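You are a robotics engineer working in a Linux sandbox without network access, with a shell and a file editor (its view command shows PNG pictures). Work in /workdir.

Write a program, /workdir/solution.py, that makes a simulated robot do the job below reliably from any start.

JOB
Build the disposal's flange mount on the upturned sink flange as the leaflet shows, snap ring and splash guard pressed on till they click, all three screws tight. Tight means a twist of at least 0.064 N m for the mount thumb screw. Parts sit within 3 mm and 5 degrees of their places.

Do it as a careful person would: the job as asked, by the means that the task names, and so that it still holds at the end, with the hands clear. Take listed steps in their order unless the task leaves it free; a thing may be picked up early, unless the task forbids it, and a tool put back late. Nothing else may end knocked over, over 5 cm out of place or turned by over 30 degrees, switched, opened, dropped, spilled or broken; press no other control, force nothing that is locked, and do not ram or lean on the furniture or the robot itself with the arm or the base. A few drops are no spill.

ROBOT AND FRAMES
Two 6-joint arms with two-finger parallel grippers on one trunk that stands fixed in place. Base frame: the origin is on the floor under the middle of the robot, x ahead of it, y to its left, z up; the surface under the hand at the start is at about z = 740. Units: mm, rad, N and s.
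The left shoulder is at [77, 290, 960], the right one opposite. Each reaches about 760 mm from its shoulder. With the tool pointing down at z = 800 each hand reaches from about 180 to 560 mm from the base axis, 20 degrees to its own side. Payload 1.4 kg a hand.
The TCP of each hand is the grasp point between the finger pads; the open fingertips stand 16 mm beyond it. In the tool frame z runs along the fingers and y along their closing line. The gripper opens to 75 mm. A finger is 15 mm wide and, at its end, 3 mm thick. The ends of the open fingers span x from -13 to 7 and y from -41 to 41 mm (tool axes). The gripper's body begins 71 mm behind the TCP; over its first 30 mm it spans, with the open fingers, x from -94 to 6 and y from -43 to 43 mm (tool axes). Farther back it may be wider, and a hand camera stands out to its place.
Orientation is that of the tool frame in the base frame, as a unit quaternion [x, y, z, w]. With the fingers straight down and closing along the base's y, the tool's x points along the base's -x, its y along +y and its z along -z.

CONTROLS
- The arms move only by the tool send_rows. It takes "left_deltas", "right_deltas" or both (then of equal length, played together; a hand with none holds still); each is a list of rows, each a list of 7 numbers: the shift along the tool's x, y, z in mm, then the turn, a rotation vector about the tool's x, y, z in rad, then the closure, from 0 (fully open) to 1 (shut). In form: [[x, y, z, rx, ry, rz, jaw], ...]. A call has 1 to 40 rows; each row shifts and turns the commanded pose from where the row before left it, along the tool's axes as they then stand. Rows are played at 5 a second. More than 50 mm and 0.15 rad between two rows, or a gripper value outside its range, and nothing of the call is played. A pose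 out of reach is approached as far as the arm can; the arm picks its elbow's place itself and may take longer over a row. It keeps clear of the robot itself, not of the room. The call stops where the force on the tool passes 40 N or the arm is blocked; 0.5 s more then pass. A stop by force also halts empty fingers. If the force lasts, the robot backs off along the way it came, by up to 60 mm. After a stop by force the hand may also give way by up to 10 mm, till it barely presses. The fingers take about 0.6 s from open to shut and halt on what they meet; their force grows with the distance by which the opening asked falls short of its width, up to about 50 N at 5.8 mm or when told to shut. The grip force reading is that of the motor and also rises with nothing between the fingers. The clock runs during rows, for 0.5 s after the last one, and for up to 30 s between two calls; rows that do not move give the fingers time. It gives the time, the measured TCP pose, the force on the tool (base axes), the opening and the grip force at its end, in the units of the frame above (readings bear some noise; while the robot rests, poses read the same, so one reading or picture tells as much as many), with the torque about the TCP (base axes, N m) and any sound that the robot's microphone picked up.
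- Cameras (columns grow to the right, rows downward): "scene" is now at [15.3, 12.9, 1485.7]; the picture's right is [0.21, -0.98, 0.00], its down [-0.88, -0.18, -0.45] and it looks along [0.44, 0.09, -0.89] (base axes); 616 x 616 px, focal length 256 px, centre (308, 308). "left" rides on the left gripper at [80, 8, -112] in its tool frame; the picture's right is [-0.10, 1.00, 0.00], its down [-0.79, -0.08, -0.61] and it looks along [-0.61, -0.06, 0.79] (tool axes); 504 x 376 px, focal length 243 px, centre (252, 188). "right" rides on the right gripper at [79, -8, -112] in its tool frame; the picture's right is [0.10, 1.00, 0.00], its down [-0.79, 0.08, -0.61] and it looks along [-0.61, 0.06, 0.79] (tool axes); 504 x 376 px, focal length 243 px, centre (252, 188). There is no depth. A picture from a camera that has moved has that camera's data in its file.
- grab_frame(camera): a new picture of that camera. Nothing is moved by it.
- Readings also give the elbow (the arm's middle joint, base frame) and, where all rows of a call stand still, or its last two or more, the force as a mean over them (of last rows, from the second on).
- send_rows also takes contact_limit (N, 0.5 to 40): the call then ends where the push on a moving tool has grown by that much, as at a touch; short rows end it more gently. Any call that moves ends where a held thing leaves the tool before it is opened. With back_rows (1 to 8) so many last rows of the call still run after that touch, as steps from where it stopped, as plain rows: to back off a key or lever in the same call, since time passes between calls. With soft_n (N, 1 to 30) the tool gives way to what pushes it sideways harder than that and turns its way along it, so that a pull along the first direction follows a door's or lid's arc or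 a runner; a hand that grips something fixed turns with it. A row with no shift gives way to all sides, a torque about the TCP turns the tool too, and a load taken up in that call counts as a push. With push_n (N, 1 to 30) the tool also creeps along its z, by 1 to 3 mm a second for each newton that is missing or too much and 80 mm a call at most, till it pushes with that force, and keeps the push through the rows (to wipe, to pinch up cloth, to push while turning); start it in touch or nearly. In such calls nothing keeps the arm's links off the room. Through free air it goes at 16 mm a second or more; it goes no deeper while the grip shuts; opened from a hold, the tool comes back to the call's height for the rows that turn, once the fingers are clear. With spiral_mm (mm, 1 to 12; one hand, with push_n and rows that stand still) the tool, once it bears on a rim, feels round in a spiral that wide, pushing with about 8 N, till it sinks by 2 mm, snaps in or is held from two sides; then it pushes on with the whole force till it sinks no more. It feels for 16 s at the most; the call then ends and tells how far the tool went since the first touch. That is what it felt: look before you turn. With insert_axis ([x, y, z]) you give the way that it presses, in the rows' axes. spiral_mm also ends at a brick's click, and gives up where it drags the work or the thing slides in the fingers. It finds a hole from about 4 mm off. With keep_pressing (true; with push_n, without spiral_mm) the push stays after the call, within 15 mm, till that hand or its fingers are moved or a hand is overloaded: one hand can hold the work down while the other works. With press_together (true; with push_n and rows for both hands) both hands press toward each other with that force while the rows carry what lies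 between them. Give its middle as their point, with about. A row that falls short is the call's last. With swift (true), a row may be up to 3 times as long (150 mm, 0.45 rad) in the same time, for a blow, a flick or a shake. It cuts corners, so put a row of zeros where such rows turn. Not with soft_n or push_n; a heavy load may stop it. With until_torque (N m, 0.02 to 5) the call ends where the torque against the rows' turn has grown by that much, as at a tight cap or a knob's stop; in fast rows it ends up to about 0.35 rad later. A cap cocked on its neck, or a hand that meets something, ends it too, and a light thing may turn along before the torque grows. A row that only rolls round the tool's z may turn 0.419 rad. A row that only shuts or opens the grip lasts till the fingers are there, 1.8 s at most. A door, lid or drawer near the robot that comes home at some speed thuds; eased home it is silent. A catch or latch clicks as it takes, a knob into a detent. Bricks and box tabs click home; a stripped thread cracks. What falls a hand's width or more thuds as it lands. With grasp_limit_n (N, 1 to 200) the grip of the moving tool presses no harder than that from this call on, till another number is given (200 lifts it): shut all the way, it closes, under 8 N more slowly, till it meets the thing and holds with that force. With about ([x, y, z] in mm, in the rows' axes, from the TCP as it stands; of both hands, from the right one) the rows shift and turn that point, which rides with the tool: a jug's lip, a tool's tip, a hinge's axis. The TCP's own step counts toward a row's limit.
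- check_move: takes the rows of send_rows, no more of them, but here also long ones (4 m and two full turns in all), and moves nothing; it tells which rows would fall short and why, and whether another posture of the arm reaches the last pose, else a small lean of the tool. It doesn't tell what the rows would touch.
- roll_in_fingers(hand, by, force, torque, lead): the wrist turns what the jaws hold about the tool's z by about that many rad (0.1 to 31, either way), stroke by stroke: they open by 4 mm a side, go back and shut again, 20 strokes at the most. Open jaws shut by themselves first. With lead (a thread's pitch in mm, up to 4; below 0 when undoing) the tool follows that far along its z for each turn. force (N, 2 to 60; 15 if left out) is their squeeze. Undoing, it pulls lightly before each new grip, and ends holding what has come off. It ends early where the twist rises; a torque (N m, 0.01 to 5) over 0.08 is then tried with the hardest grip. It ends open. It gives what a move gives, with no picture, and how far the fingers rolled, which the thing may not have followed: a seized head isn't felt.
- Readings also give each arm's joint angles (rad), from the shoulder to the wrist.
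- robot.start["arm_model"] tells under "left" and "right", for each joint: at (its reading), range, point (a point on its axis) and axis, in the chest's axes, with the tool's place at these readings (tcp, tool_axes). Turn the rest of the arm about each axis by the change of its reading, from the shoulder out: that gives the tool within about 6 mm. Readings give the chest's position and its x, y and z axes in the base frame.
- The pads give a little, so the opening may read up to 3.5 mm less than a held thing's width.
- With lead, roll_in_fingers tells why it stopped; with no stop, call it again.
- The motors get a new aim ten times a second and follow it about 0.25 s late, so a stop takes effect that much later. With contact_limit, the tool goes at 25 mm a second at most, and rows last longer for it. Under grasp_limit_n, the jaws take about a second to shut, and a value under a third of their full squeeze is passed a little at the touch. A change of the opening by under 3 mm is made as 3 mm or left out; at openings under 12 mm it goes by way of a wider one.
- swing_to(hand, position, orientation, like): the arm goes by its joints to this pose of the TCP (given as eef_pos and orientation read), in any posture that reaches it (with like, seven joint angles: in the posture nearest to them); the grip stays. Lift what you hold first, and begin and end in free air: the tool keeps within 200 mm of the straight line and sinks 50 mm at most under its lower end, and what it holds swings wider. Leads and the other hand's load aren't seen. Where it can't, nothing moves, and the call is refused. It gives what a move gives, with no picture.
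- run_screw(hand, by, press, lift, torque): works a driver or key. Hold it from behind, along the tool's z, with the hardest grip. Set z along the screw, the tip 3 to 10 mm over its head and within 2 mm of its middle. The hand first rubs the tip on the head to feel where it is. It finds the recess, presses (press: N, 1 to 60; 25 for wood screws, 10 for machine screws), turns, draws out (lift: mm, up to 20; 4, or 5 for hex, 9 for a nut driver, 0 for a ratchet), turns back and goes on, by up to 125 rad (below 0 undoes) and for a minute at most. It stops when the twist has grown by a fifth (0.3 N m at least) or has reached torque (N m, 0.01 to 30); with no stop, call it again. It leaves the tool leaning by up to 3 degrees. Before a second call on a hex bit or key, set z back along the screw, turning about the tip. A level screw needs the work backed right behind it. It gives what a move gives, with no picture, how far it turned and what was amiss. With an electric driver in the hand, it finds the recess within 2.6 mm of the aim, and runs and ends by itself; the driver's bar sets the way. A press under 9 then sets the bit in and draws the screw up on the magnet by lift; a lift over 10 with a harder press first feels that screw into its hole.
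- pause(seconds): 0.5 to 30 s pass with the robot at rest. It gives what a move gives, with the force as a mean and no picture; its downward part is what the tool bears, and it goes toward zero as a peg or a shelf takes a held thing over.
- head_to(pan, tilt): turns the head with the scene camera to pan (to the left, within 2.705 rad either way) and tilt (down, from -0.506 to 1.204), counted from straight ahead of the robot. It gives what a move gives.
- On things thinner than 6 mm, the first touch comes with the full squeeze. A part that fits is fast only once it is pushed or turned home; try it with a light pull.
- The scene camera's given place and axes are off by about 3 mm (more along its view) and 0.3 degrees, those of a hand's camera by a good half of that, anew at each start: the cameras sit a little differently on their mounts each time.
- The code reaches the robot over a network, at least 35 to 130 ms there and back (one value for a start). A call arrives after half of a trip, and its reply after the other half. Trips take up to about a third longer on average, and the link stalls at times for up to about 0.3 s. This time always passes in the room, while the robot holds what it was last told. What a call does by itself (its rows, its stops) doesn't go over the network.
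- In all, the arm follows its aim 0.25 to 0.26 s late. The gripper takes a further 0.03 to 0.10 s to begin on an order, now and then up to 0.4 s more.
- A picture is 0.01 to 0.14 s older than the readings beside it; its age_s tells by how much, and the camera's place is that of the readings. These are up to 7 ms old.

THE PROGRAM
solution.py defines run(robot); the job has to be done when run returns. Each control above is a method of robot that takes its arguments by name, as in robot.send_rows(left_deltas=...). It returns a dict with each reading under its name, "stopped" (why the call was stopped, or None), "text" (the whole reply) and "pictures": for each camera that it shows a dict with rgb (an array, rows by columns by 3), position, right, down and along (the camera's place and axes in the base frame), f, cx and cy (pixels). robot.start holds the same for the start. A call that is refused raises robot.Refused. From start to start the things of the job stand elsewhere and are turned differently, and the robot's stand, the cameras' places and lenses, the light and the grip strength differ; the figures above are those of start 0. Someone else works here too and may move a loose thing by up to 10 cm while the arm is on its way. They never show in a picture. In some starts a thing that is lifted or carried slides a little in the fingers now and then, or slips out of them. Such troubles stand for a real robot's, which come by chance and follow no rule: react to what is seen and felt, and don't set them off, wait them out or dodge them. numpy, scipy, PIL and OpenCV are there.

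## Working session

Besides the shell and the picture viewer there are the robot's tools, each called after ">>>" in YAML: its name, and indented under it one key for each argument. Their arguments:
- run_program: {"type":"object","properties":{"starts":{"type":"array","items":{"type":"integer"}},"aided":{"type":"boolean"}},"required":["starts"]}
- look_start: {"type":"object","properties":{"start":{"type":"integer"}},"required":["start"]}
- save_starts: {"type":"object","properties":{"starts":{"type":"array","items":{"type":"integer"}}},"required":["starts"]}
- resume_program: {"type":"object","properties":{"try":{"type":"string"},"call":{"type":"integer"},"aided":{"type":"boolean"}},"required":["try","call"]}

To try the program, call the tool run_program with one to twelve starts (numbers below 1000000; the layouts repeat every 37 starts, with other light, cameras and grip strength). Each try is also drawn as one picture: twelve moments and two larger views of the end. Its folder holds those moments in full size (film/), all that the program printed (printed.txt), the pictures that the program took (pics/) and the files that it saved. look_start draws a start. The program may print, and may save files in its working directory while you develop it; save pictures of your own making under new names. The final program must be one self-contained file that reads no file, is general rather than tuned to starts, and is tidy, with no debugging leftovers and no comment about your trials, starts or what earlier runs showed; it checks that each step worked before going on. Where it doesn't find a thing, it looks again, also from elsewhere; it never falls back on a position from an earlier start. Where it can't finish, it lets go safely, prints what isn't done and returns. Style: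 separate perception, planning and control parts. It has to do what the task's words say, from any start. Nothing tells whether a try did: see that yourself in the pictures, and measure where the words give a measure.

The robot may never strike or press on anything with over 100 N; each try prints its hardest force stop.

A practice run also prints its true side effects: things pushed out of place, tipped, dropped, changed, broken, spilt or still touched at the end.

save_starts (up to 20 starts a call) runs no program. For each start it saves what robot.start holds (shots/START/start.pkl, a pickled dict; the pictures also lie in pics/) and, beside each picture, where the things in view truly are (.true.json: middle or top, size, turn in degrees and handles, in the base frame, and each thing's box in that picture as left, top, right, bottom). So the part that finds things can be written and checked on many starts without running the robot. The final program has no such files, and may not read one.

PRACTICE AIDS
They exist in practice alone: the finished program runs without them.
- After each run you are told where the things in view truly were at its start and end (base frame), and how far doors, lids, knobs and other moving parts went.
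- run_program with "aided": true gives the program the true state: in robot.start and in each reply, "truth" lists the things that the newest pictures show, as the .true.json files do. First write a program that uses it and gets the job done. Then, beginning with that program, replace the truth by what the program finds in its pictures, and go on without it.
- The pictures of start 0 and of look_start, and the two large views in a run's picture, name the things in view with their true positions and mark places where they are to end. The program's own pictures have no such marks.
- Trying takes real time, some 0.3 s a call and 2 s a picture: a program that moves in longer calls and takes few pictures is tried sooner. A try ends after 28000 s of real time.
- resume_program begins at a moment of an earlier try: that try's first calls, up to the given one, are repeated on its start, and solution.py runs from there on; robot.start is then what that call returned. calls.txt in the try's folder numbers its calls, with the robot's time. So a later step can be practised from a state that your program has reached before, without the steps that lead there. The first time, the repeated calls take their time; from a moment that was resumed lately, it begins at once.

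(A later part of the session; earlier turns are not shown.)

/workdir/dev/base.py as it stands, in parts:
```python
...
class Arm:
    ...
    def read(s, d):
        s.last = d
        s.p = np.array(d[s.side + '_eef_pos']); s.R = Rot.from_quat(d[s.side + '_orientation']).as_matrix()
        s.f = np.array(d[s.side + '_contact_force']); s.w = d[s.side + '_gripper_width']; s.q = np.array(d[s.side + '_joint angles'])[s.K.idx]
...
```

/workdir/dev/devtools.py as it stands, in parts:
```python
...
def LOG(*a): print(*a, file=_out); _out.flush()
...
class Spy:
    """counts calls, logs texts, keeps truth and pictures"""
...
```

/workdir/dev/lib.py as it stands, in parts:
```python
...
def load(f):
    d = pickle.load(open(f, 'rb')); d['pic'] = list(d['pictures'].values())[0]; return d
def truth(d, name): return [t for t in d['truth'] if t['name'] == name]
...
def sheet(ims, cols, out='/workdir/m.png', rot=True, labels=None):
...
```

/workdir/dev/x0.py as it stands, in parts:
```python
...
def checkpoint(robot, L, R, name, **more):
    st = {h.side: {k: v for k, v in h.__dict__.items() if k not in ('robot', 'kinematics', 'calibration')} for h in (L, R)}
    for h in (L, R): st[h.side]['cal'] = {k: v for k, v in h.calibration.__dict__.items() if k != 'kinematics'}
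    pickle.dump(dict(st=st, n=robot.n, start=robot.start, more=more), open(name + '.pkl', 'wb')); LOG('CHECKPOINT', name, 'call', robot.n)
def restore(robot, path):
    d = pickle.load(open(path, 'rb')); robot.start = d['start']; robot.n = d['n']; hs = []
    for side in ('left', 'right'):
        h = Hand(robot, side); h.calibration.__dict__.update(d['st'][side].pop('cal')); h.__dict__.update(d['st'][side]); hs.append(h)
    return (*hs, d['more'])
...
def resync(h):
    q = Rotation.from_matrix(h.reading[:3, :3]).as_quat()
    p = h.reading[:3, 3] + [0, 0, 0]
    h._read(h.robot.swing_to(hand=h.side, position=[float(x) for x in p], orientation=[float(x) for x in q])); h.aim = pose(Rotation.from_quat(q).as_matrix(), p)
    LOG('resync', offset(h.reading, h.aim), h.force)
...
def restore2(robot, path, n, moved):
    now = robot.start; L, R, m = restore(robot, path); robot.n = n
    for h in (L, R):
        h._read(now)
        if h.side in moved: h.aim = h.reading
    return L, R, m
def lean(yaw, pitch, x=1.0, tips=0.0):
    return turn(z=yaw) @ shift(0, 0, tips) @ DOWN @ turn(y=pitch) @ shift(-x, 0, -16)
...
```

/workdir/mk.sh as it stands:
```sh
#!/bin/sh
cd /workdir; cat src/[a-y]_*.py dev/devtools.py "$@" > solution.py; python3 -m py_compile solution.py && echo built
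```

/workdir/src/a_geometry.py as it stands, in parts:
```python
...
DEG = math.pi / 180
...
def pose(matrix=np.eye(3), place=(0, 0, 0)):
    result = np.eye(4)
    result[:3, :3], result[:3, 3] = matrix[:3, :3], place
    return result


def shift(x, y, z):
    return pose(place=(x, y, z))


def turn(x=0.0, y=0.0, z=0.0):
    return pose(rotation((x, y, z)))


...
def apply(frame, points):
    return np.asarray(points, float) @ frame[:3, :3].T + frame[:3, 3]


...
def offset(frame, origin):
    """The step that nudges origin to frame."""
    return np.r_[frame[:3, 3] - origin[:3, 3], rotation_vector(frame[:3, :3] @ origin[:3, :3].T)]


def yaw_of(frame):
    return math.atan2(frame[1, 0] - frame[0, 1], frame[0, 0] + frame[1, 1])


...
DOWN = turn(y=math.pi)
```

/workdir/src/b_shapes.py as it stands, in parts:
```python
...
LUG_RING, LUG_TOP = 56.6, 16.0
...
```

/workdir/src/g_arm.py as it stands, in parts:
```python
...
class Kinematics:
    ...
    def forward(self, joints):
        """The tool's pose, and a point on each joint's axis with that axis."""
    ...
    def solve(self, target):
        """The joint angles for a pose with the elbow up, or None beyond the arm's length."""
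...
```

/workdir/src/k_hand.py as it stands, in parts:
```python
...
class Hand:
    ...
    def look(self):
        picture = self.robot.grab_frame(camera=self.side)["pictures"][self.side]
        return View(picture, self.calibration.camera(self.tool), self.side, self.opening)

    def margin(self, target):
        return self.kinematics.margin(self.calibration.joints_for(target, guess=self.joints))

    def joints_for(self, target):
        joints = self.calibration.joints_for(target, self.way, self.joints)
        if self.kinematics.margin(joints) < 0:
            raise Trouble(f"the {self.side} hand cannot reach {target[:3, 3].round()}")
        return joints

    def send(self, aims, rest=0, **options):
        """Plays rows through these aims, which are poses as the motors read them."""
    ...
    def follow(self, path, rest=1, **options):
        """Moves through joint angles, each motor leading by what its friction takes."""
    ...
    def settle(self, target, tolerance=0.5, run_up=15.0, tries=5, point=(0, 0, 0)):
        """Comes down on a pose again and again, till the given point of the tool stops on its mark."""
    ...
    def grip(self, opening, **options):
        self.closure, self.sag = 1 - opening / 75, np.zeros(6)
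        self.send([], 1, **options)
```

```bash
cd /workdir; cat > dev/x12.py <<'E'
def run(robot):
    robot = Spy(robot); L, R, m = restore(robot, '/workdir/runs/027_start7/turn.pkl'); h = L
    board, ring = m['board'], m['ring']
    tipz = 47.5
    def G(yaw, z): return pose(place=apply(board @ ring @ turn(z=330 * DEG), (LUG_RING, 0, z + 39.5))) @ lean(yaw, 0, 0)
    heading = math.atan2(*(G(0, 0)[:2, 3] - h.kinematics.base[:2])[::-1])
    ys = heading + np.arange(-104, 105, 8) * DEG; ys = [y for y in ys if h.margin(G(y, 50)) > .08][::-1]
    def T(): return [(t['centre'], t['yaw'], t['tilt']) for t in robot.truth if t['name'] in ('mount thumb screw', 'mounting ring') and abs(t['centre'][1]) < 100]
    def state(): return 'tq %s dq %s' % (h.reply['left_wrist_torque'], (h.kinematics.solve(h.aim) - h.joints) * 1000)
    fix = np.zeros(3)
    h.settle(G(ys[0], tipz), .8, run_up=10); h.sag[:] = 0
    def back():
        nonlocal fix
        h.grip(32); h.follow([h.joints_for(shift(*fix) @ G(y, tipz)) for y in ys[::-2] if y > yaw_of(h.tool @ DOWN) + .05 or y == ys[0]], swift=True)
        miss = offset(h.tool, G(ys[0], tipz))[:3]; fix -= .8 * miss; LOG('   back miss', miss, 'fix', fix)
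    for k in range(14):
        h.grip(0, grasp_limit_n=15); o = h.opening; e0 = offset(h.tool, G(ys[0], tipz))[:3]
        path = []
        for y in ys[1:]: tipz = max(41.5, tipz - 8 / 360); path.append(h.joints_for(shift(0, 0, fix[2] * .5) @ G(y, tipz)))
        ok = h.follow(path, rest=1, until_torque=.1)[0]
        LOG(k, 't', robot.clock, 'open', o, h.opening, 'grip', h.reply['left_gripper_force'], 'e0', e0, 'err', offset(h.tool, G(y, tipz))[[0, 1, 2, 5]], 'f', h.force, state())
        if not ok: h.look(); LOG(T()); h.grip(32); resync(h)
        back(); h.look(); LOG('    ', T())
        if not ok and k > 7: break
    checkpoint(robot, L, R, 'stall', board=board, ring=ring)
    for force in (8, 15, 25, 50):
        h.grip(0, grasp_limit_n=force); LOG('force', force, h.opening, h.reply['left_gripper_force'])
        for a in (1, 2, 3, 4, 6, 9, 14, 20, 30, 45):
            h.follow([h.joints_for(shift(0, 0, fix[2] * .5) @ G(ys[0] - a * DEG, tipz))], rest=2); LOG('  ', a, 'yaw %.1f' % ((yaw_of(h.tool @ DOWN) - ys[0]) / DEG), h.opening, state())
        h.look(); LOG('    ', T()); h.grip(32); h.settle(G(ys[0], tipz), .8, run_up=10, tries=3); h.sag[:] = 0; h.look(); LOG('    ', T())
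E
./mk.sh dev/x0.py dev/x12.py
```

```text
built
```

>>> resume_program:
  try: "027_start7"
  call: 407
  aided: true

```text
start 7: the program ran to its end; ended at 800 s after 148 calls; force stops 0; side effects: none; picture: runs/032_start7/film.png
truly, at the start (base frame, mm): upturned sink flange middle [368.0, 29.0, 777.0], turned -78.0 degrees; fiber gasket middle [227.0, 335.0, 760.0], turned 81.0 degrees; backup ring middle [439.0, 296.0, 750.0], turned -92.0 degrees; mounting ring middle [462.0, -207.0, 752.0], turned -89.0 degrees; snap ring middle [329.0, -178.0, 756.0], turned 177.0 degrees; mount thumb screw middle [252.0, -327.0, 773.0], turned -89.0 degrees; mount thumb screw middle [302.0, -326.0, 773.0], turned -89.0 degrees; mount thumb screw middle [352.0, -324.0, 773.0], turned -89.0 degrees; splash guard middle [416.0, -321.0, 754.0], turned -89.0 degrees; backup ring tray middle [364.0, 298.0, 746.0], turned -92.0 degrees; mounting ring tray middle [375.0, -249.0, 751.0], turned -89.0 degrees
truly, at the end (base frame, mm): upturned sink flange middle [368.0, 29.0, 777.0], turned -78.0 degrees; fiber gasket middle [362.0, 35.0, 782.0], turned 132.0 degrees; backup ring middle [368.0, 29.0, 783.0], turned -122.0 degrees; mounting ring middle [375.0, 29.0, 788.0], turned -81.0 degrees; snap ring middle [368.0, 28.0, 804.0], turned -86.0 degrees; mount thumb screw middle [252.0, -327.0, 773.0], turned -89.0 degrees; mount thumb screw middle [302.0, -326.0, 773.0], turned -89.0 degrees; mount thumb screw middle [348.0, -25.0, 807.0], turned -118.0 degrees; splash guard middle [454.0, -236.0, 754.0], turned -89.0 degrees; mounting ring tray middle [375.0, -249.0, 751.0], turned -89.0 degrees; backup ring tray middle [364.0, 298.0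, 746.0], turned -92.0 degrees; flange mount leaflet middle [753.0, -206.0, 873.0], turned -101.0 degrees
```

```bash
cd /workdir; cat runs/032_start7/out.txt | cut -c1-260
```

```text
   settle 0 miss [-1.39 -0.36 -0.56] f [0.7 0.6 1.1]
   settle 1 miss [-0.37  1.65 -1.07] f [-1.2  0.5  0.5]
   settle 2 miss [-0.29  0.38 -2.37] f [-0.6  1.3 -0.8]
   settle 3 miss [ 1.51 -1.43  0.4 ] f [-0.3 -0.6  0.4]
   settle 4 miss [0.11 0.45 1.13] f [ 0.6 -0.6  0.5]
0 t 557.9 open 19.0 19.0 grip 9.6 e0 [0.11 0.34 0.16] err [-1.3  -1.51 -0.21  0.  ] f [ 1.8 -1.2  0.7] tq [-0.03, 0.05, 0.03] dq [ -0.15 -11.46  10.74  -5.58   8.15 -10.93]
   back miss [-2.34 -2.16 -2.82] fix [1.87 1.72 2.25]
     [([375.0, 29.0, 788.0], -79.0, 0), ([349.0, -26.0, 812.0], 32.0, 0)]
1 t 571.4 open 19.1 19.0 grip 9.3 e0 [-3.15 -1.52 -3.86] err [ 1.02  1.1  -3.95  0.01] f [ 1.2 -1.2 -0.1] tq [-0.1, 0.0, 0.01] dq [  2.87 -25.27  13.36  -4.25  11.54  -9.39]
   back miss [-0.84  1.56 -1.21] fix [2.54 0.48 3.22]
     [([375.0, 30.0, 788.0], -80.0, 0), ([349.0, -25.0, 812.0], -173.0, 0)]
2 t 585.1 open 18.7 18.7 grip 10.4 e0 [-0.64  1.46 -1.01] err [-0.58 -0.25 -1.08  0.01] f [ 1.  -0.6 -0.1] tq [-0.02, 0.0, 0.05] dq [ -1.26 -18.43  11.84  -5.8   13.13  -9.7 ]
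   back miss [-0.25 -0.24 -1.1 ] fix [2.74 0.67 4.1 ]
     [([375.0, 30.0, 788.0], -80.0, 0), ([349.0, -25.0, 811.0], -18.0, 0)]
3 t 599.9 open 18.6 18.6 grip 11.4 e0 [-0.25  0.07 -1.59] err [-0.17 -0.13 -1.81  0.01] f [ 1.  -1.2  0.7] tq [-0.12, 0.0, 0.03] dq [  0.02 -23.2   15.35  -7.18  14.18 -10.31]
   back miss [ 0.65 -0.54 -0.72] fix [2.22 1.1  4.68]
     [([375.0, 30.0, 788.0], -79.0, 0), ([350.0, -25.0, 811.0], 134.0, 0)]
4 t 614.9 open 18.7 18.7 grip 11.1 e0 [ 0.25  0.17 -0.31] err [ 1.32  0.71 -0.5   0.01] f [ 0.1 -0.8  1.2] tq [0.02, 0.11, 0.04] dq [  3.88 -18.53  11.36  -3.58  13.9   -4.59]
   back miss [ 0.05 -0.02 -0.96] fix [2.18 1.11 5.45]
     [([375.0, 30.0, 788.0], -79.0, 0), ([350.0, -25.0, 810.0], -74.0, 0)]
5 t 629.8 open 18.8 18.7 grip 10.1 e0 [ 0.34  0.4  -0.72] err [ 0.12 -0.   -0.94  0.01] f [ 0.8 -1.1  1.4] tq [0.02, 0.04, 0.02] dq [  0.32 -20.95  12.04  -3.5   13.12 -10.06]
   back miss [ 1.34 -0.3  -0.28] fix [1.11 1.35 5.67]
     [([375.0, 30.0, 788.0], -79.0, 0), ([350.0, -25.0, 809.0], 77.0, 0)]
6 t 645.0 open 18.7 18.6 grip 14.8 e0 [0.65 0.08 0.34] err [ 0.61  0.11 -0.05  0.01] f [-0.2 -2.1  1.3] tq [-0.04, 0.05, 0.04] dq [  1.   -18.42  10.68  -2.08  12.06  -9.44]
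   back miss [ 0.65  0.4  -0.1 ] fix [0.59 1.03 5.76]
     [([375.0, 30.0, 788.0], -79.0, 0), ([350.0, -25.0, 809.0], -132.0, 0)]
7 t 657.9 open 18.8 18.7 grip 11.1 e0 [0.25 1.01 0.25] err [-0.27 -0.29 -0.29  0.  ] f [ 1.6 -1.8  1.1] tq [-0.1, 0.06, 0.05] dq [ -0.72 -19.31  11.34  -4.52  13.1   -4.8 ]
   back miss [-1.15  1.3   0.35] fix [ 1.51 -0.    5.48]
     [([375.0, 30.0, 788.0], -79.0, 0), ([350.0, -25.0, 808.0], 18.0, 0)]
8 t 672.4 open 19.0 18.8 grip 9.8 e0 [-1.05  1.1   0.13] err [ 1.03  0.02 -0.33  0.01] f [ 0.  -0.2  0.2] tq [-0.1, 0.0, 0.01] dq [  1.48 -25.32  21.97 -12.82  11.55  -6.89]
   back miss [ 0.83 -1.38 -0.45] fix [0.85 1.1  5.84]
     [([375.0, 30.0, 788.0], -79.0, 0), ([350.0, -25.0, 808.0], 169.0, 0)]
9 t 685.8 open 19.0 18.8 grip 12.0 e0 [ 0.54 -0.68 -0.44] err [ 1.4   0.68 -0.71  0.01] f [-0.4 -0.6  0.4] tq [-0.05, 0.0, 0.03] dq [  3.28 -19.35   9.13   0.29  12.06  -5.21]
   back miss [-0.76  0.53 -0.24] fix [1.45 0.68 6.03]
     [([375.0, 30.0, 788.0], -79.0, 0), ([350.0, -25.0, 807.0], -39.0, 0)]
   [469 t=698 send_rows {'until_torque': 0.1}] stopped in row 15 (left hand): the torque grew by the amount asked; the commanded pose is now the measured one ['stopped in row 15 (left hand): the torque grew by the amount asked; the commanded pose is now the me
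10 t 698.4 open 19.0 18.8 grip 9.0 e0 [-0.16  0.55 -0.53] err [-3.07  0.53 -1.18  1.78] f [ 0.1 -1.  -0.1] tq [0.01, 0.01, -0.03] dq [0. 0. 0. 0. 0. 0.]
[([374.0, 30.0, 788.0], -85.0, 0), ([343.0, -22.0, 807.0], -119.0, 0)]
resync [-0.4 -0.2  0.   0.  -0.  -0. ] [-0.6 -0.7  0.3]
   back miss [-0.92  1.27  3.12] fix [ 2.19 -0.34  3.54]
     [([374.0, 30.0, 788.0], -85.0, 0), ([343.0, -23.0, 807.0], -119.0, 0)]
CHECKPOINT stall call 475
force 8 18.8 10.9
   1 yaw -0.9 18.8 tq [0.02, 0.0, 0.01] dq [ -2.82  12.83   7.96 -16.42  -3.01  -5.52]
   2 yaw -1.4 18.8 tq [0.03, 0.03, 0.02] dq [ -2.68  15.26 -13.84 -13.45   9.45 -15.51]
   3 yaw -2.4 18.7 tq [0.01, 0.0, 0.04] dq [ -2.7   19.24 -20.68  -6.45  10.62 -15.16]
   4 yaw -3.9 18.7 tq [-0.02, 0.05, 0.04] dq [ -2.92  11.16  -6.85 -18.95  10.03  -7.67]
   6 yaw -5.5 18.7 tq [-0.01, 0.01, 0.09] dq [ -2.85  15.85 -14.99 -11.53   9.6  -13.95]
   9 yaw -8.5 18.7 tq [-0.06, -0.05, 0.07] dq [ -3.67  13.13 -11.25 -15.22   8.53 -15.08]
   14 yaw -13.5 18.7 tq [-0.01, 0.0, 0.07] dq [ -4.31  13.96 -11.07 -11.85   6.97 -15.93]
   20 yaw -19.4 19.0 tq [0.01, 0.04, 0.11] dq [ -1.77  17.43 -18.96 -13.77   9.93 -14.44]
   30 yaw -29.4 19.0 tq [-0.02, -0.04, 0.05] dq [  5.13   8.58  -5.32 -15.41   9.61 -10.81]
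   45 yaw -44.6 18.7 tq [-0.04, 0.02, 0.05] dq [  7.83   7.44  -3.2  -11.45   6.27 -10.98]
     [([375.0, 28.0, 788.0], -87.0, 0), ([343.0, -23.0, 807.0], -124.0, 0)]
   settle 0 miss [ 1.89 -0.03  8.96] f [1.5 1.4 7.6]
   settle 1 miss [ 2.48 -1.    8.73] f [0.9 1.5 9.6]
   settle 2 miss [ 1.19 -1.31  8.32] f [0.1 1.8 9.4]
     [([375.0, 28.0, 788.0], -87.0, 0), ([343.0, -23.0, 807.0], -123.0, 0)]
force 15 0.0 46.2
   1 yaw -1.4 0.0 tq [0.01, 0.03, 0.04] dq [ -1.9   30.1  -10.52 -13.59   9.44  -2.61]
   2 yaw -2.3 0.0 tq [0.03, -0.02, 0.0] dq [ -5.88  30.47 -12.65 -11.08  12.1   -2.97]
   3 yaw -3.4 0.0 tq [0.06, -0.03, 0.05] dq [ -5.29  27.72  -7.45 -16.53  13.28  -0.08]
   4 yaw -4.1 0.0 tq [0.06, 0.0, 0.01] dq [ -5.36  25.84  -4.18 -19.96  12.55  -6.81]
   6 yaw -6.3 0.0 tq [0.05, 0.05, 0.03] dq [ -4.4   21.39   3.42 -26.51  13.58  -2.26]
   9 yaw -9.0 0.0 tq [0.01, -0.03, 0.02] dq [ -4.55  29.66 -10.79 -14.33  12.51  -7.37]
   14 yaw -13.9 0.0 tq [0.0, 0.03, 0.03] dq [-3.81 26.73 -6.93 -7.57 13.56 -7.61]
   20 yaw -19.6 0.0 tq [0.0, -0.01, 0.02] dq [  3.06  25.41  -5.25 -10.41  15.32  -8.71]
   30 yaw -30.0 0.0 tq [-0.03, 0.0, 0.0] dq [  6.72  20.47   1.83 -19.14  12.74  -5.45]
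   45 yaw -45.1 0.0 tq [-0.03, -0.04, 0.05] dq [  7.13  23.54  -5.08 -14.1   14.12  -1.88]
     [([375.0, 28.0, 788.0], -85.0, 0), ([344.0, -24.0, 807.0], -122.0, 0)]
   settle 0 miss [ 1.98 -0.42  8.96] f [0.  0.9 4.4]
   settle 1 miss [ 1.39 -0.33  8.33] f [0.9 1.6 8. ]
   settle 2 miss [ 2.28 -1.61  8.44] f [ 1.6  1.  11.3]
     [([375.0, 28.0, 788.0], -85.0, 0), ([344.0, -24.0, 807.0], -122.0, 0)]
force 25 0.0 24.1
   1 yaw -1.0 0.0 tq [0.02, -0.03, 0.01] dq [  4.78  28.13  -8.97 -12.65  13.88  -4.96]
   2 yaw -2.0 0.0 tq [-0.03, -0.01, 0.03] dq [  5.22  29.73 -11.56 -10.16  14.68  -5.71]
   3 yaw -3.0 0.0 tq [0.0, 0.04, 0.05] dq [  4.4   27.73  -8.08 -13.79  13.98  -7.84]
   4 yaw -4.1 0.0 tq [-0.01, 0.0, 0.05] dq [  3.72  28.33  -8.81 -13.23  12.2   -6.29]
   6 yaw -6.2 0.0 tq [-0.01, 0.01, 0.01] dq [  3.69  27.12  -6.96 -14.58  12.33  -3.63]
   9 yaw -9.5 0.0 tq [0.05, 0.0, 0.02] dq [  3.79  27.78  -8.58 -12.87  13.36   0.57]
   14 yaw -14.2 0.0 tq [0.02, 0.01, 0.03] dq [ 4.01 25.28 -4.86 -7.16 11.78 -4.63]
   20 yaw -20.1 0.0 tq [0.01, 0.01, -0.01] dq [ 4.78 24.11 -3.41 -9.91 13.57 -4.77]
   30 yaw -30.2 0.0 tq [0.01, 0.0, 0.05] dq [  4.37  23.47  -1.5  -14.85  10.65  -3.98]
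   45 yaw -44.8 0.0 tq [0.0, 0.03, -0.01] dq [  6.03  19.95   1.88 -21.76  10.13  -8.89]
     [([375.0, 28.0, 788.0], -84.0, 0), ([345.0, -25.0, 807.0], -120.0, 0)]
   settle 0 miss [-1.01  0.78 -1.27] f [-0.9 -0.2  0.8]
   settle 1 miss [ 2.29 -1.32  8.93] f [1.7 0.9 7. ]
   settle 2 miss [ 2.78 -2.5   8.91] f [1.1 0.8 7.3]
     [([375.0, 28.0, 788.0], -84.0, 0), ([345.0, -25.0, 807.0], -120.0, 0)]
force 50 0.0 31.4
   1 yaw -0.9 0.0 tq [0.02, -0.02, 0.03] dq [  4.61  22.93  17.25 -18.21  15.01  -6.87]
   2 yaw -2.0 0.0 tq [0.03, 0.01, 0.03] dq [  4.74  24.21  15.21 -15.98  15.81  -6.14]
   3 yaw -2.7 0.0 tq [0.05, -0.03, 0.0] dq [  3.93  27.99   8.87 -11.02  14.7  -12.83]
   4 yaw -4.1 0.0 tq [-0.01, 0.02, 0.03] dq [  4.19  30.71 -13.03  -5.87  14.5   -5.94]
   6 yaw -6.2 0.0 tq [0.05, 0.01, 0.03] dq [ 4.   24.18 -1.92 -5.49 14.16 -3.31]
   9 yaw -9.0 0.0 tq [0.03, 0.03, 0.02] dq [  3.73  28.81 -10.51  -9.57  14.15  -7.69]
   14 yaw -14.1 0.0 tq [0.01, 0.01, 0.02] dq [  3.88  28.97 -10.86   0.51  14.53  -6.75]
   20 yaw -20.2 0.0 tq [0.04, 0.02, 0.03] dq [  3.74  28.84 -11.65   0.8   13.17  -4.05]
   30 yaw -30.0 0.0 tq [-0.02, 0.0, 0.05] dq [  4.2   28.15 -11.66  -3.23  12.45  -8.18]
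   45 yaw -44.9 0.0 tq [-0.02, -0.01, 0.03] dq [  3.67  29.17 -13.88  -5.35   8.19  -9.45]
     [([375.0, 29.0, 788.0], -81.0, 0), ([348.0, -26.0, 807.0], -118.0, 0)]
   settle 0 miss [-1.91  0.07 -1.6 ] f [-0.4  0.4  0.2]
   settle 1 miss [-0.31  1.67 -0.05] f [-0.1  0.3  0.3]
   settle 2 miss [-0.2   0.35  0.25] f [-1.  -0.1  1.1]
     [([375.0, 29.0, 788.0], -81.0, 0), ([348.0, -25.0, 807.0], -118.0, 0)]
```

```bash
cd /workdir; cat > dev/x13.py <<'E'
def run(robot):
    robot = Spy(robot); L, R, m = restore2(robot, '/workdir/runs/027_start7/turn.pkl', 469, ['left']); h = L
    board, ring = m['board'], m['ring']; h.closure = 1
    def G(yaw): return pose(place=apply(board @ ring @ turn(z=330 * DEG), (LUG_RING, 0, 41 + 39.5))) @ lean(yaw, 0, 0)
    def T():
        h.look(); d = {t['name']: t for t in robot.truth if abs(t['centre'][1]) < 100}
        return d['mount thumb screw']['centre'], d['mounting ring']['yaw'], d['mount thumb screw']['yaw'] - d['mounting ring']['yaw']
    def state(): return 'tq %s dq6 %.1f f %s open %s grip %s' % (h.reply['left_wrist_torque'][2], (h.kinematics.solve(h.aim) - h.joints)[5] * 1000, np.array(h.reply['left_mean force']), h.opening, h.reply['left_gripper_force'])
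    LOG(T()); resync(h); LOG(T()); y = yaw_of(h.tool @ DOWN); fix = np.zeros(3)
    for force in (6, 15, 25, 40, 200):
        LOG('force', force)
        for k in range(7):
            y -= 2.5 * DEG
            h.send([h.kinematics.forward(h.joints_for(shift(*fix) @ G(y)))[0]], 3, grasp_limit_n=force)
            miss = offset(h.tool, G(y)); fix[:2] -= .5 * miss[:2]
            LOG('  ', k, 'miss', miss[:3], 'yaw %.1f' % (miss[5] / DEG), 'fix', fix, state(), T() if k % 2 == 0 else '')
E
./mk.sh dev/x0.py dev/x13.py
```

```text
built
```

>>> resume_program:
  try: "032_start7"
  call: 469
  aided: true

```text
start 7: the program ran to its end; ended at 749 s after 58 calls; force stops 0; side effects: mount screw2 is still touched; picture: runs/033_start7/film.png
truly, at the start (base frame, mm): upturned sink flange middle [368.0, 29.0, 777.0], turned -78.0 degrees; fiber gasket middle [227.0, 335.0, 760.0], turned 81.0 degrees; backup ring middle [439.0, 296.0, 750.0], turned -92.0 degrees; mounting ring middle [462.0, -207.0, 752.0], turned -89.0 degrees; snap ring middle [329.0, -178.0, 756.0], turned 177.0 degrees; mount thumb screw middle [252.0, -327.0, 773.0], turned -89.0 degrees; mount thumb screw middle [302.0, -326.0, 773.0], turned -89.0 degrees; mount thumb screw middle [352.0, -324.0, 773.0], turned -89.0 degrees; splash guard middle [416.0, -321.0, 754.0], turned -89.0 degrees; backup ring tray middle [364.0, 298.0, 746.0], turned -92.0 degrees; mounting ring tray middle [375.0, -249.0, 751.0], turned -89.0 degrees
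truly, at the end (base frame, mm): upturned sink flange middle [370.0, 37.0, 777.0], turned -78.0 degrees; fiber gasket middle [364.0, 44.0, 782.0], turned 132.0 degrees; backup ring middle [370.0, 38.0, 783.0], turned -125.0 degrees; mounting ring middle [377.0, 39.0, 788.0], turned -81.0 degrees; snap ring middle [370.0, 36.0, 804.0], turned -87.0 degrees; mount thumb screw middle [252.0, -327.0, 773.0], turned -89.0 degrees; mount thumb screw middle [302.0, -326.0, 773.0], turned -89.0 degrees; mount thumb screw middle [350.0, -15.0, 807.0], turned -115.0 degrees; splash guard middle [454.0, -236.0, 754.0], turned -89.0 degrees; mounting ring tray middle [375.0, -249.0, 751.0], turned -89.0 degrees; backup ring tray middle [364.0, 298.0, 746.0], turned -92.0 degrees; flange mount leaflet middle [753.0, -206.0, 873.0], turned -101.0 degrees
```

```bash
cd /workdir; cat runs/033_start7/out.txt | cut -c1-260
```

```text
([343.0, -22.0, 807.0], -85.0, -34.0)
resync [-0.1 -0.4  0.  -0.   0.  -0. ] [ 0.1 -0.6 -1.1]
([343.0, -22.0, 807.0], -85.0, -34.0)
force 6
   0 miss [-2.96 -0.11 -0.84] yaw 1.0 fix [1.48 0.06 0.  ] tq 0.08 dq6 -15.9 f [ 0.87 -1.81  1.03] open 19.0 grip 9.9 ([343.0, -22.0, 807.0], -86.0, -35.0)
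   1 miss [-3.08 -0.39 -0.91] yaw 1.3 fix [3.02 0.25 0.  ] tq 0.13 dq6 -21.7 f [-0.25 -1.08  0.48] open 19.0 grip 9.6 
   2 miss [-2.6   0.04 -0.97] yaw 1.7 fix [4.32 0.23 0.  ] tq 0.11 dq6 -28.1 f [-2.43  0.92 -0.16] open 19.1 grip 10.4 ([343.0, -22.0, 807.0], -87.0, -34.0)
   3 miss [-2.12  0.06 -1.14] yaw 1.4 fix [5.38 0.2  0.  ] tq 0.05 dq6 -24.5 f [-1.32 -0.55 -0.24] open 19.3 grip 7.3 
   4 miss [-1.95 -0.44 -1.19] yaw 1.4 fix [6.36 0.42 0.  ] tq 0.09 dq6 -26.3 f [-2.2   0.49  0.23] open 19.3 grip 7.1 ([343.0, -21.0, 807.0], -87.0, -34.0)
   5 miss [-2.08 -0.82 -1.14] yaw 0.9 fix [7.4  0.83 0.  ] tq 0.03 dq6 -20.8 f [-1.8  -0.37  0.72] open 19.1 grip 5.6 
   6 miss [-1.99 -1.31 -1.12] yaw 0.8 fix [8.39 1.49 0.  ] tq 0.07 dq6 -20.8 f [-2.89  0.44  0.29] open 19.0 grip 5.6 ([343.0, -21.0, 807.0], -87.0, -34.0)
force 15
   0 miss [-1.7  -1.78 -1.  ] yaw 1.2 fix [9.25 2.38 0.  ] tq 0.12 dq6 -29.2 f [-3.3  -0.51 -0.21] open 18.5 grip 15.3 ([343.0, -21.0, 807.0], -87.0, -34.0)
   1 miss [-1.82 -2.26 -1.15] yaw 1.2 fix [10.16  3.51  0.  ] tq 0.09 dq6 -30.9 f [-1.17 -4.02  1.64] open 18.6 grip 15.1 
   2 miss [-2.03 -2.65 -1.11] yaw 1.1 fix [11.17  4.83  0.  ] tq 0.12 dq6 -32.3 f [-1.06 -3.67  1.28] open 18.7 grip 15.7 ([343.0, -21.0, 807.0], -87.0, -34.0)
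   3 miss [-1.84 -3.03 -1.18] yaw 1.4 fix [12.09  6.34  0.  ] tq 0.17 dq6 -40.1 f [-1.59 -3.64  1.69] open 18.7 grip 15.0 
   4 miss [-2.25 -2.58 -1.2 ] yaw 0.9 fix [13.22  7.63  0.  ] tq 0.05 dq6 -32.6 f [-2.85 -3.14  1.64] open 18.5 grip 15.2 ([343.0, -22.0, 807.0], -87.0, -34.0)
   5 miss [-1.95 -3.44 -1.17] yaw 0.6 fix [14.2   9.35  0.  ] tq 0.07 dq6 -30.8 f [-2.91 -3.06  1.28] open 18.0 grip 11.6 
   6 miss [-1.76 -3.99 -1.13] yaw 0.8 fix [15.07 11.34  0.  ] tq 0.07 dq6 -36.4 f [-2.38 -4.91  2.1 ] open 17.9 grip 11.7 ([343.0, -22.0, 807.0], -86.0, -35.0)
force 25
   0 miss [-1.95 -4.12 -0.97] yaw 0.6 fix [16.05 13.4   0.  ] tq 0.12 dq6 -33.3 f [-3.35 -5.19  1.65] open 17.2 grip 23.6 ([344.0, -22.0, 807.0], -86.0, -34.0)
   1 miss [-2.15 -4.39 -0.82] yaw 1.1 fix [17.13 15.6   0.  ] tq 0.12 dq6 -45.6 f [-2.91 -6.06  2.16] open 16.9 grip 22.6 
   [498 t=724 send_rows {'grasp_limit_n': 25}] stopped in row 4 (left hand): the held thing left the tool; the commanded pose is now the measured one ['stopped in row 4 (left hand): the held thing left the tool; the commanded pose is now the measured one']
   2 miss [ -0.21 -14.87  -1.64] yaw -0.7 fix [17.23 23.03  0.  ] tq 0.0 dq6 0.0 f [-2.33 -5.99  1.02] open 0.0 grip 46.0 ([348.0, -24.0, 807.0], -82.0, -34.0)
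   3 miss [  3.2  -10.19  -1.66] yaw -0.8 fix [15.63 28.12  0.  ] tq 0.07 dq6 -24.7 f [-2.41 -8.18  1.52] open 0.0 grip 45.9 
   4 miss [  2.85 -10.07  -1.22] yaw -1.0 fix [14.2  33.16  0.  ] tq 0.06 dq6 -25.8 f [-2.48 -9.51  1.23] open 0.0 grip 46.1 ([348.0, -24.0, 807.0], -81.0, -35.0)
   5 miss [ 2.63 -9.8  -1.13] yaw -1.3 fix [12.89 38.06  0.  ] tq 0.06 dq6 -25.6 f [-2.69 -9.79  2.04] open 0.0 grip 45.7 
   6 miss [ 2.39 -9.78 -0.81] yaw -1.8 fix [11.69 42.95  0.  ] tq 0.05 dq6 -22.5 f [ -2.62 -10.62   1.13] open 0.0 grip 46.0 ([348.0, -24.0, 807.0], -81.0, -35.0)
force 40
   0 miss [ 2.07 -9.4  -0.62] yaw -2.0 fix [10.66 47.65  0.  ] tq 0.1 dq6 -23.5 f [ -2.37 -10.96   0.76] open 0.0 grip 46.4 ([348.0, -24.0, 807.0], -81.0, -35.0)
   1 miss [ 1.85 -8.69 -0.52] yaw -2.9 fix [ 9.74 52.    0.  ] tq 0.06 dq6 -12.5 f [ -3.2  -11.75   0.97] open 0.0 grip 46.1 
   2 miss [ 1.62 -8.26 -0.23] yaw -3.3 fix [ 8.93 56.13  0.  ] tq 0.04 dq6 -8.4 f [ -2.85 -12.49   0.2 ] open 0.0 grip 46.2 ([348.0, -24.0, 807.0], -81.0, -35.0)
   3 miss [ 1.31 -7.98 -0.07] yaw -3.7 fix [ 8.27 60.12  0.  ] tq 0.05 dq6 -6.9 f [ -3.63 -12.23  -0.06] open 0.0 grip 46.0 
   4 miss [ 1.21 -7.4   0.59] yaw -4.3 fix [ 7.66 63.82  0.  ] tq 0.05 dq6 0.7 f [ -3.33 -13.7   -0.52] open 0.0 grip 46.0 ([348.0, -24.0, 807.0], -81.0, -35.0)
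   5 miss [ 1.01 -7.    0.75] yaw -4.9 fix [ 7.16 67.32  0.  ] tq 0.04 dq6 8.3 f [ -4.16 -13.27  -1.3 ] open 0.0 grip 46.0 
   6 miss [ 0.4  -6.81  0.6 ] yaw -5.1 fix [ 6.96 70.73  0.  ] tq 0.04 dq6 6.4 f [ -3.79 -14.47  -1.12] open 0.0 grip 45.4 ([348.0, -24.0, 807.0], -81.0, -35.0)
force 200
   0 miss [ 0.21 -6.54  0.63] yaw -5.4 fix [ 6.85 74.    0.  ] tq 0.02 dq6 7.1 f [ -4.24 -14.82  -0.94] open 0.0 grip 46.1 ([348.0, -24.0, 807.0], -81.0, -35.0)
   1 miss [ 0.12 -6.05  0.57] yaw -5.8 fix [ 6.8  77.02  0.  ] tq 0.03 dq6 10.3 f [ -4.53 -14.68  -2.21] open 0.0 grip 45.5 
   2 miss [-0.06 -5.45  0.7 ] yaw -6.8 fix [ 6.83 79.75  0.  ] tq 0.04 dq6 24.9 f [ -3.57 -15.81  -2.58] open 0.0 grip 46.1 ([348.0, -23.0, 808.0], -81.0, -34.0)
   3 miss [-0.13 -4.9   1.  ] yaw -6.7 fix [ 6.89 82.2   0.  ] tq 0.03 dq6 22.6 f [ -3.54 -15.64  -2.17] open 0.0 grip 46.0 
   4 miss [1.28 2.55 1.37] yaw -6.3 fix [ 6.25 80.92  0.  ] tq 0.01 dq6 25.9 f [ -3.84 -14.41  -1.31] open 0.0 grip 46.3 ([350.0, -15.0, 807.0], -81.0, -35.0)
   5 miss [0.94 2.44 1.37] yaw -5.9 fix [ 5.78 79.7   0.  ] tq -0.02 dq6 23.0 f [ -3.79 -13.89  -1.89] open 0.0 grip 45.6 
   6 miss [0.45 2.47 1.4 ] yaw -6.0 fix [ 5.56 78.47  0.  ] tq 0.04 dq6 25.7 f [ -2.78 -13.5   -2.2 ] open 0.0 grip 46.0 ([350.0, -15.0, 807.0], -81.0, -34.0)
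```

```bash
cd /workdir; cat > dev/t.py <<'E'
exec(open('/workdir/dev/lib.py').read())
ims=[]
for s in range(0,40,2):
    d=pickle.load(open(f'shots/{s}/start.pkl','rb')); ims.append(cv2.resize(d['pictures']['right' if s%4 else 'left']['rgb'],None,fx=.8,fy=.8,interpolation=cv2.INTER_AREA))
sheet(ims,5,labels=list(range(0,40,2)))
E
python3 dev/t.py; ls runs/009_start7 | tr '\n' ' '
```

```text
backup00.pkl backup01.pkl backup02.pkl backup03.pkl backup04.pkl backup05.pkl backup06.pkl backup07.pkl backup08.pkl backup09.pkl calls.txt film film.png gasket00.pkl gasket01.pkl gasket02.pkl gasket03.pkl gasket04.pkl gasket05.pkl gasket06.pkl gasket07.pkl gasket08.pkl gasket09.pkl guard00.pkl guard01.pkl guard02.pkl guard03.pkl guard04.pkl guard05.pkl guard06.pkl guard07.pkl guard08.pkl guard09.pkl ltray00.pkl ltray01.pkl ltray02.pkl ltray03.pkl ltray04.pkl ltray05.pkl mount00.pkl mount01.pkl mount02.pkl mount03.pkl mount04.pkl mount05.pkl mount06.pkl mount07.pkl mount08.pkl mount09.pkl out.txt pics printed.txt rtray00.pkl rtray01.pkl rtray02.pkl rtray03.pkl rtray04.pkl rtray05.pkl screw00.pkl screw01.pkl screw02.pkl screw03.pkl screw04.pkl screw05.pkl screw06.pkl screw07.pkl screw08.pkl screw09.pkl snap00.pkl snap01.pkl snap02.pkl snap03.pkl snap04.pkl snap05.pkl snap06.pkl snap07.pkl snap08.pkl snap09.pkl solution.py start.pkl 
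```

View /workdir/m.png

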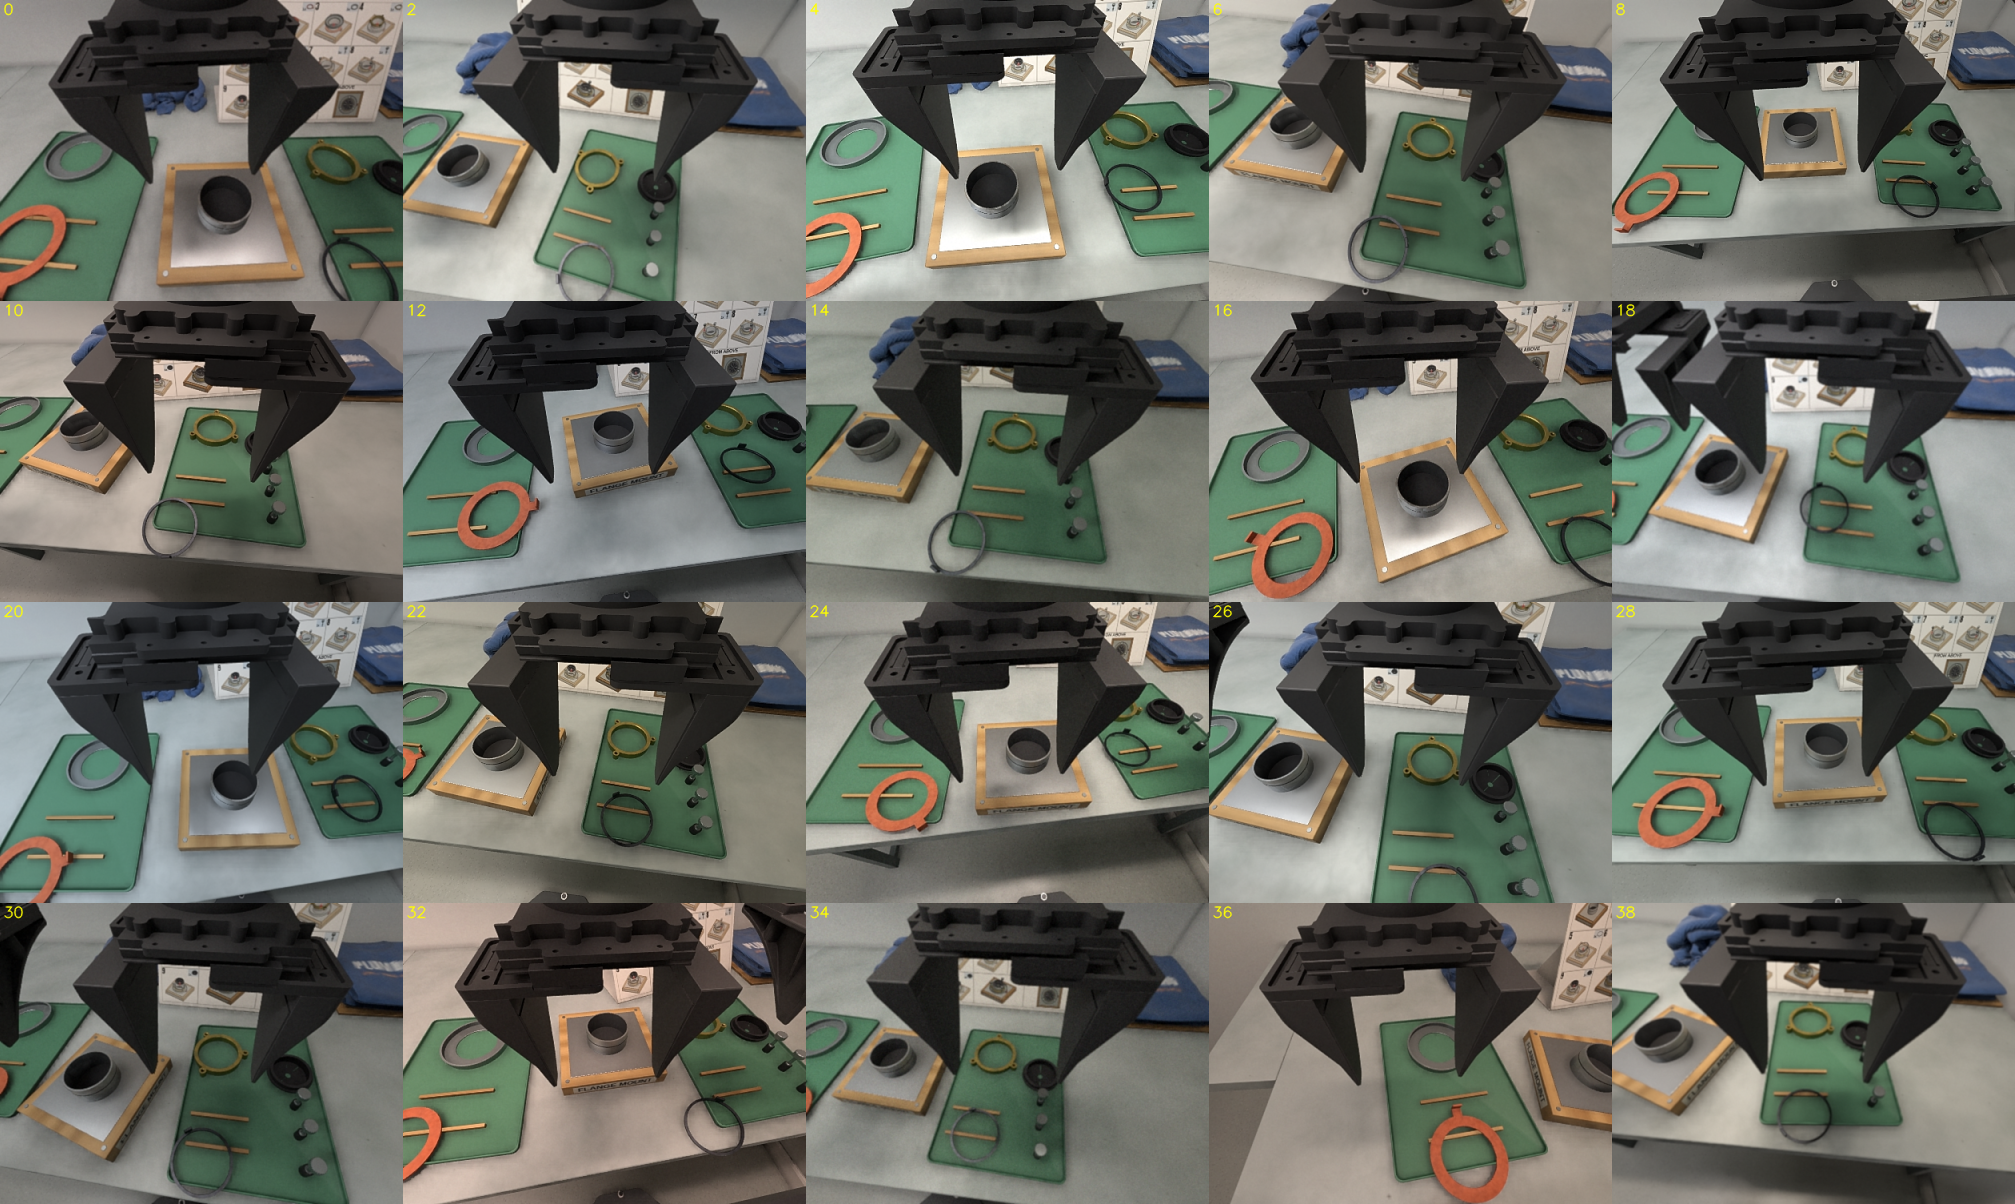

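```bash
cd /workdir; cat > dev/t.py <<'E'
exec(open('/workdir/dev/lib.py').read())
ORIGIN = {'upturned sink flange': (0, 0, -37), 'mounting ring': (0, -6.5, -8), 'backup ring': (0, 0, -6),'fiber gasket': (-8, 0, -8), 'snap ring': (-1, 0, -7.5), 'splash guard': (0, 0, -10.5), 'mount thumb screw': (0, 0, -25.5)}
ims=[];lab=[]
for run in ('009_start7','009_start17'):
  for n,name in (('snap','snap ring'),('guard','splash guard'),('mount','mounting ring')):
    for i in (0,2,3,5,7,9):
        d=load(f'runs/{run}/{n}{i:02d}.pkl'); t=truth(d,name)
        if not t: continue
        l,tp,r,b=t[0]['box']; c=((l+r)//2,(tp+b)//2); h=max(r-l,b-tp)//2+14
        im=cv2.getRectSubPix(d['pic']['rgb'],(2*h,2*h),c); ims.append(cv2.resize(im,(300,300),interpolation=cv2.INTER_CUBIC)); lab.append('%d'%(2*h))
sheet(ims,6,labels=lab); print(d.keys(), d['pic'].keys())
E
python3 dev/t.py
```

```text
Traceback (most recent call last):
  File "/workdir/dev/t.py", line 9, in <module>
    l,tp,r,b=t[0]['box']; c=((l+r)//2,(tp+b)//2); h=max(r-l,b-tp)//2+14
             ~~~~^^^^^^^
KeyError: 'box'
```

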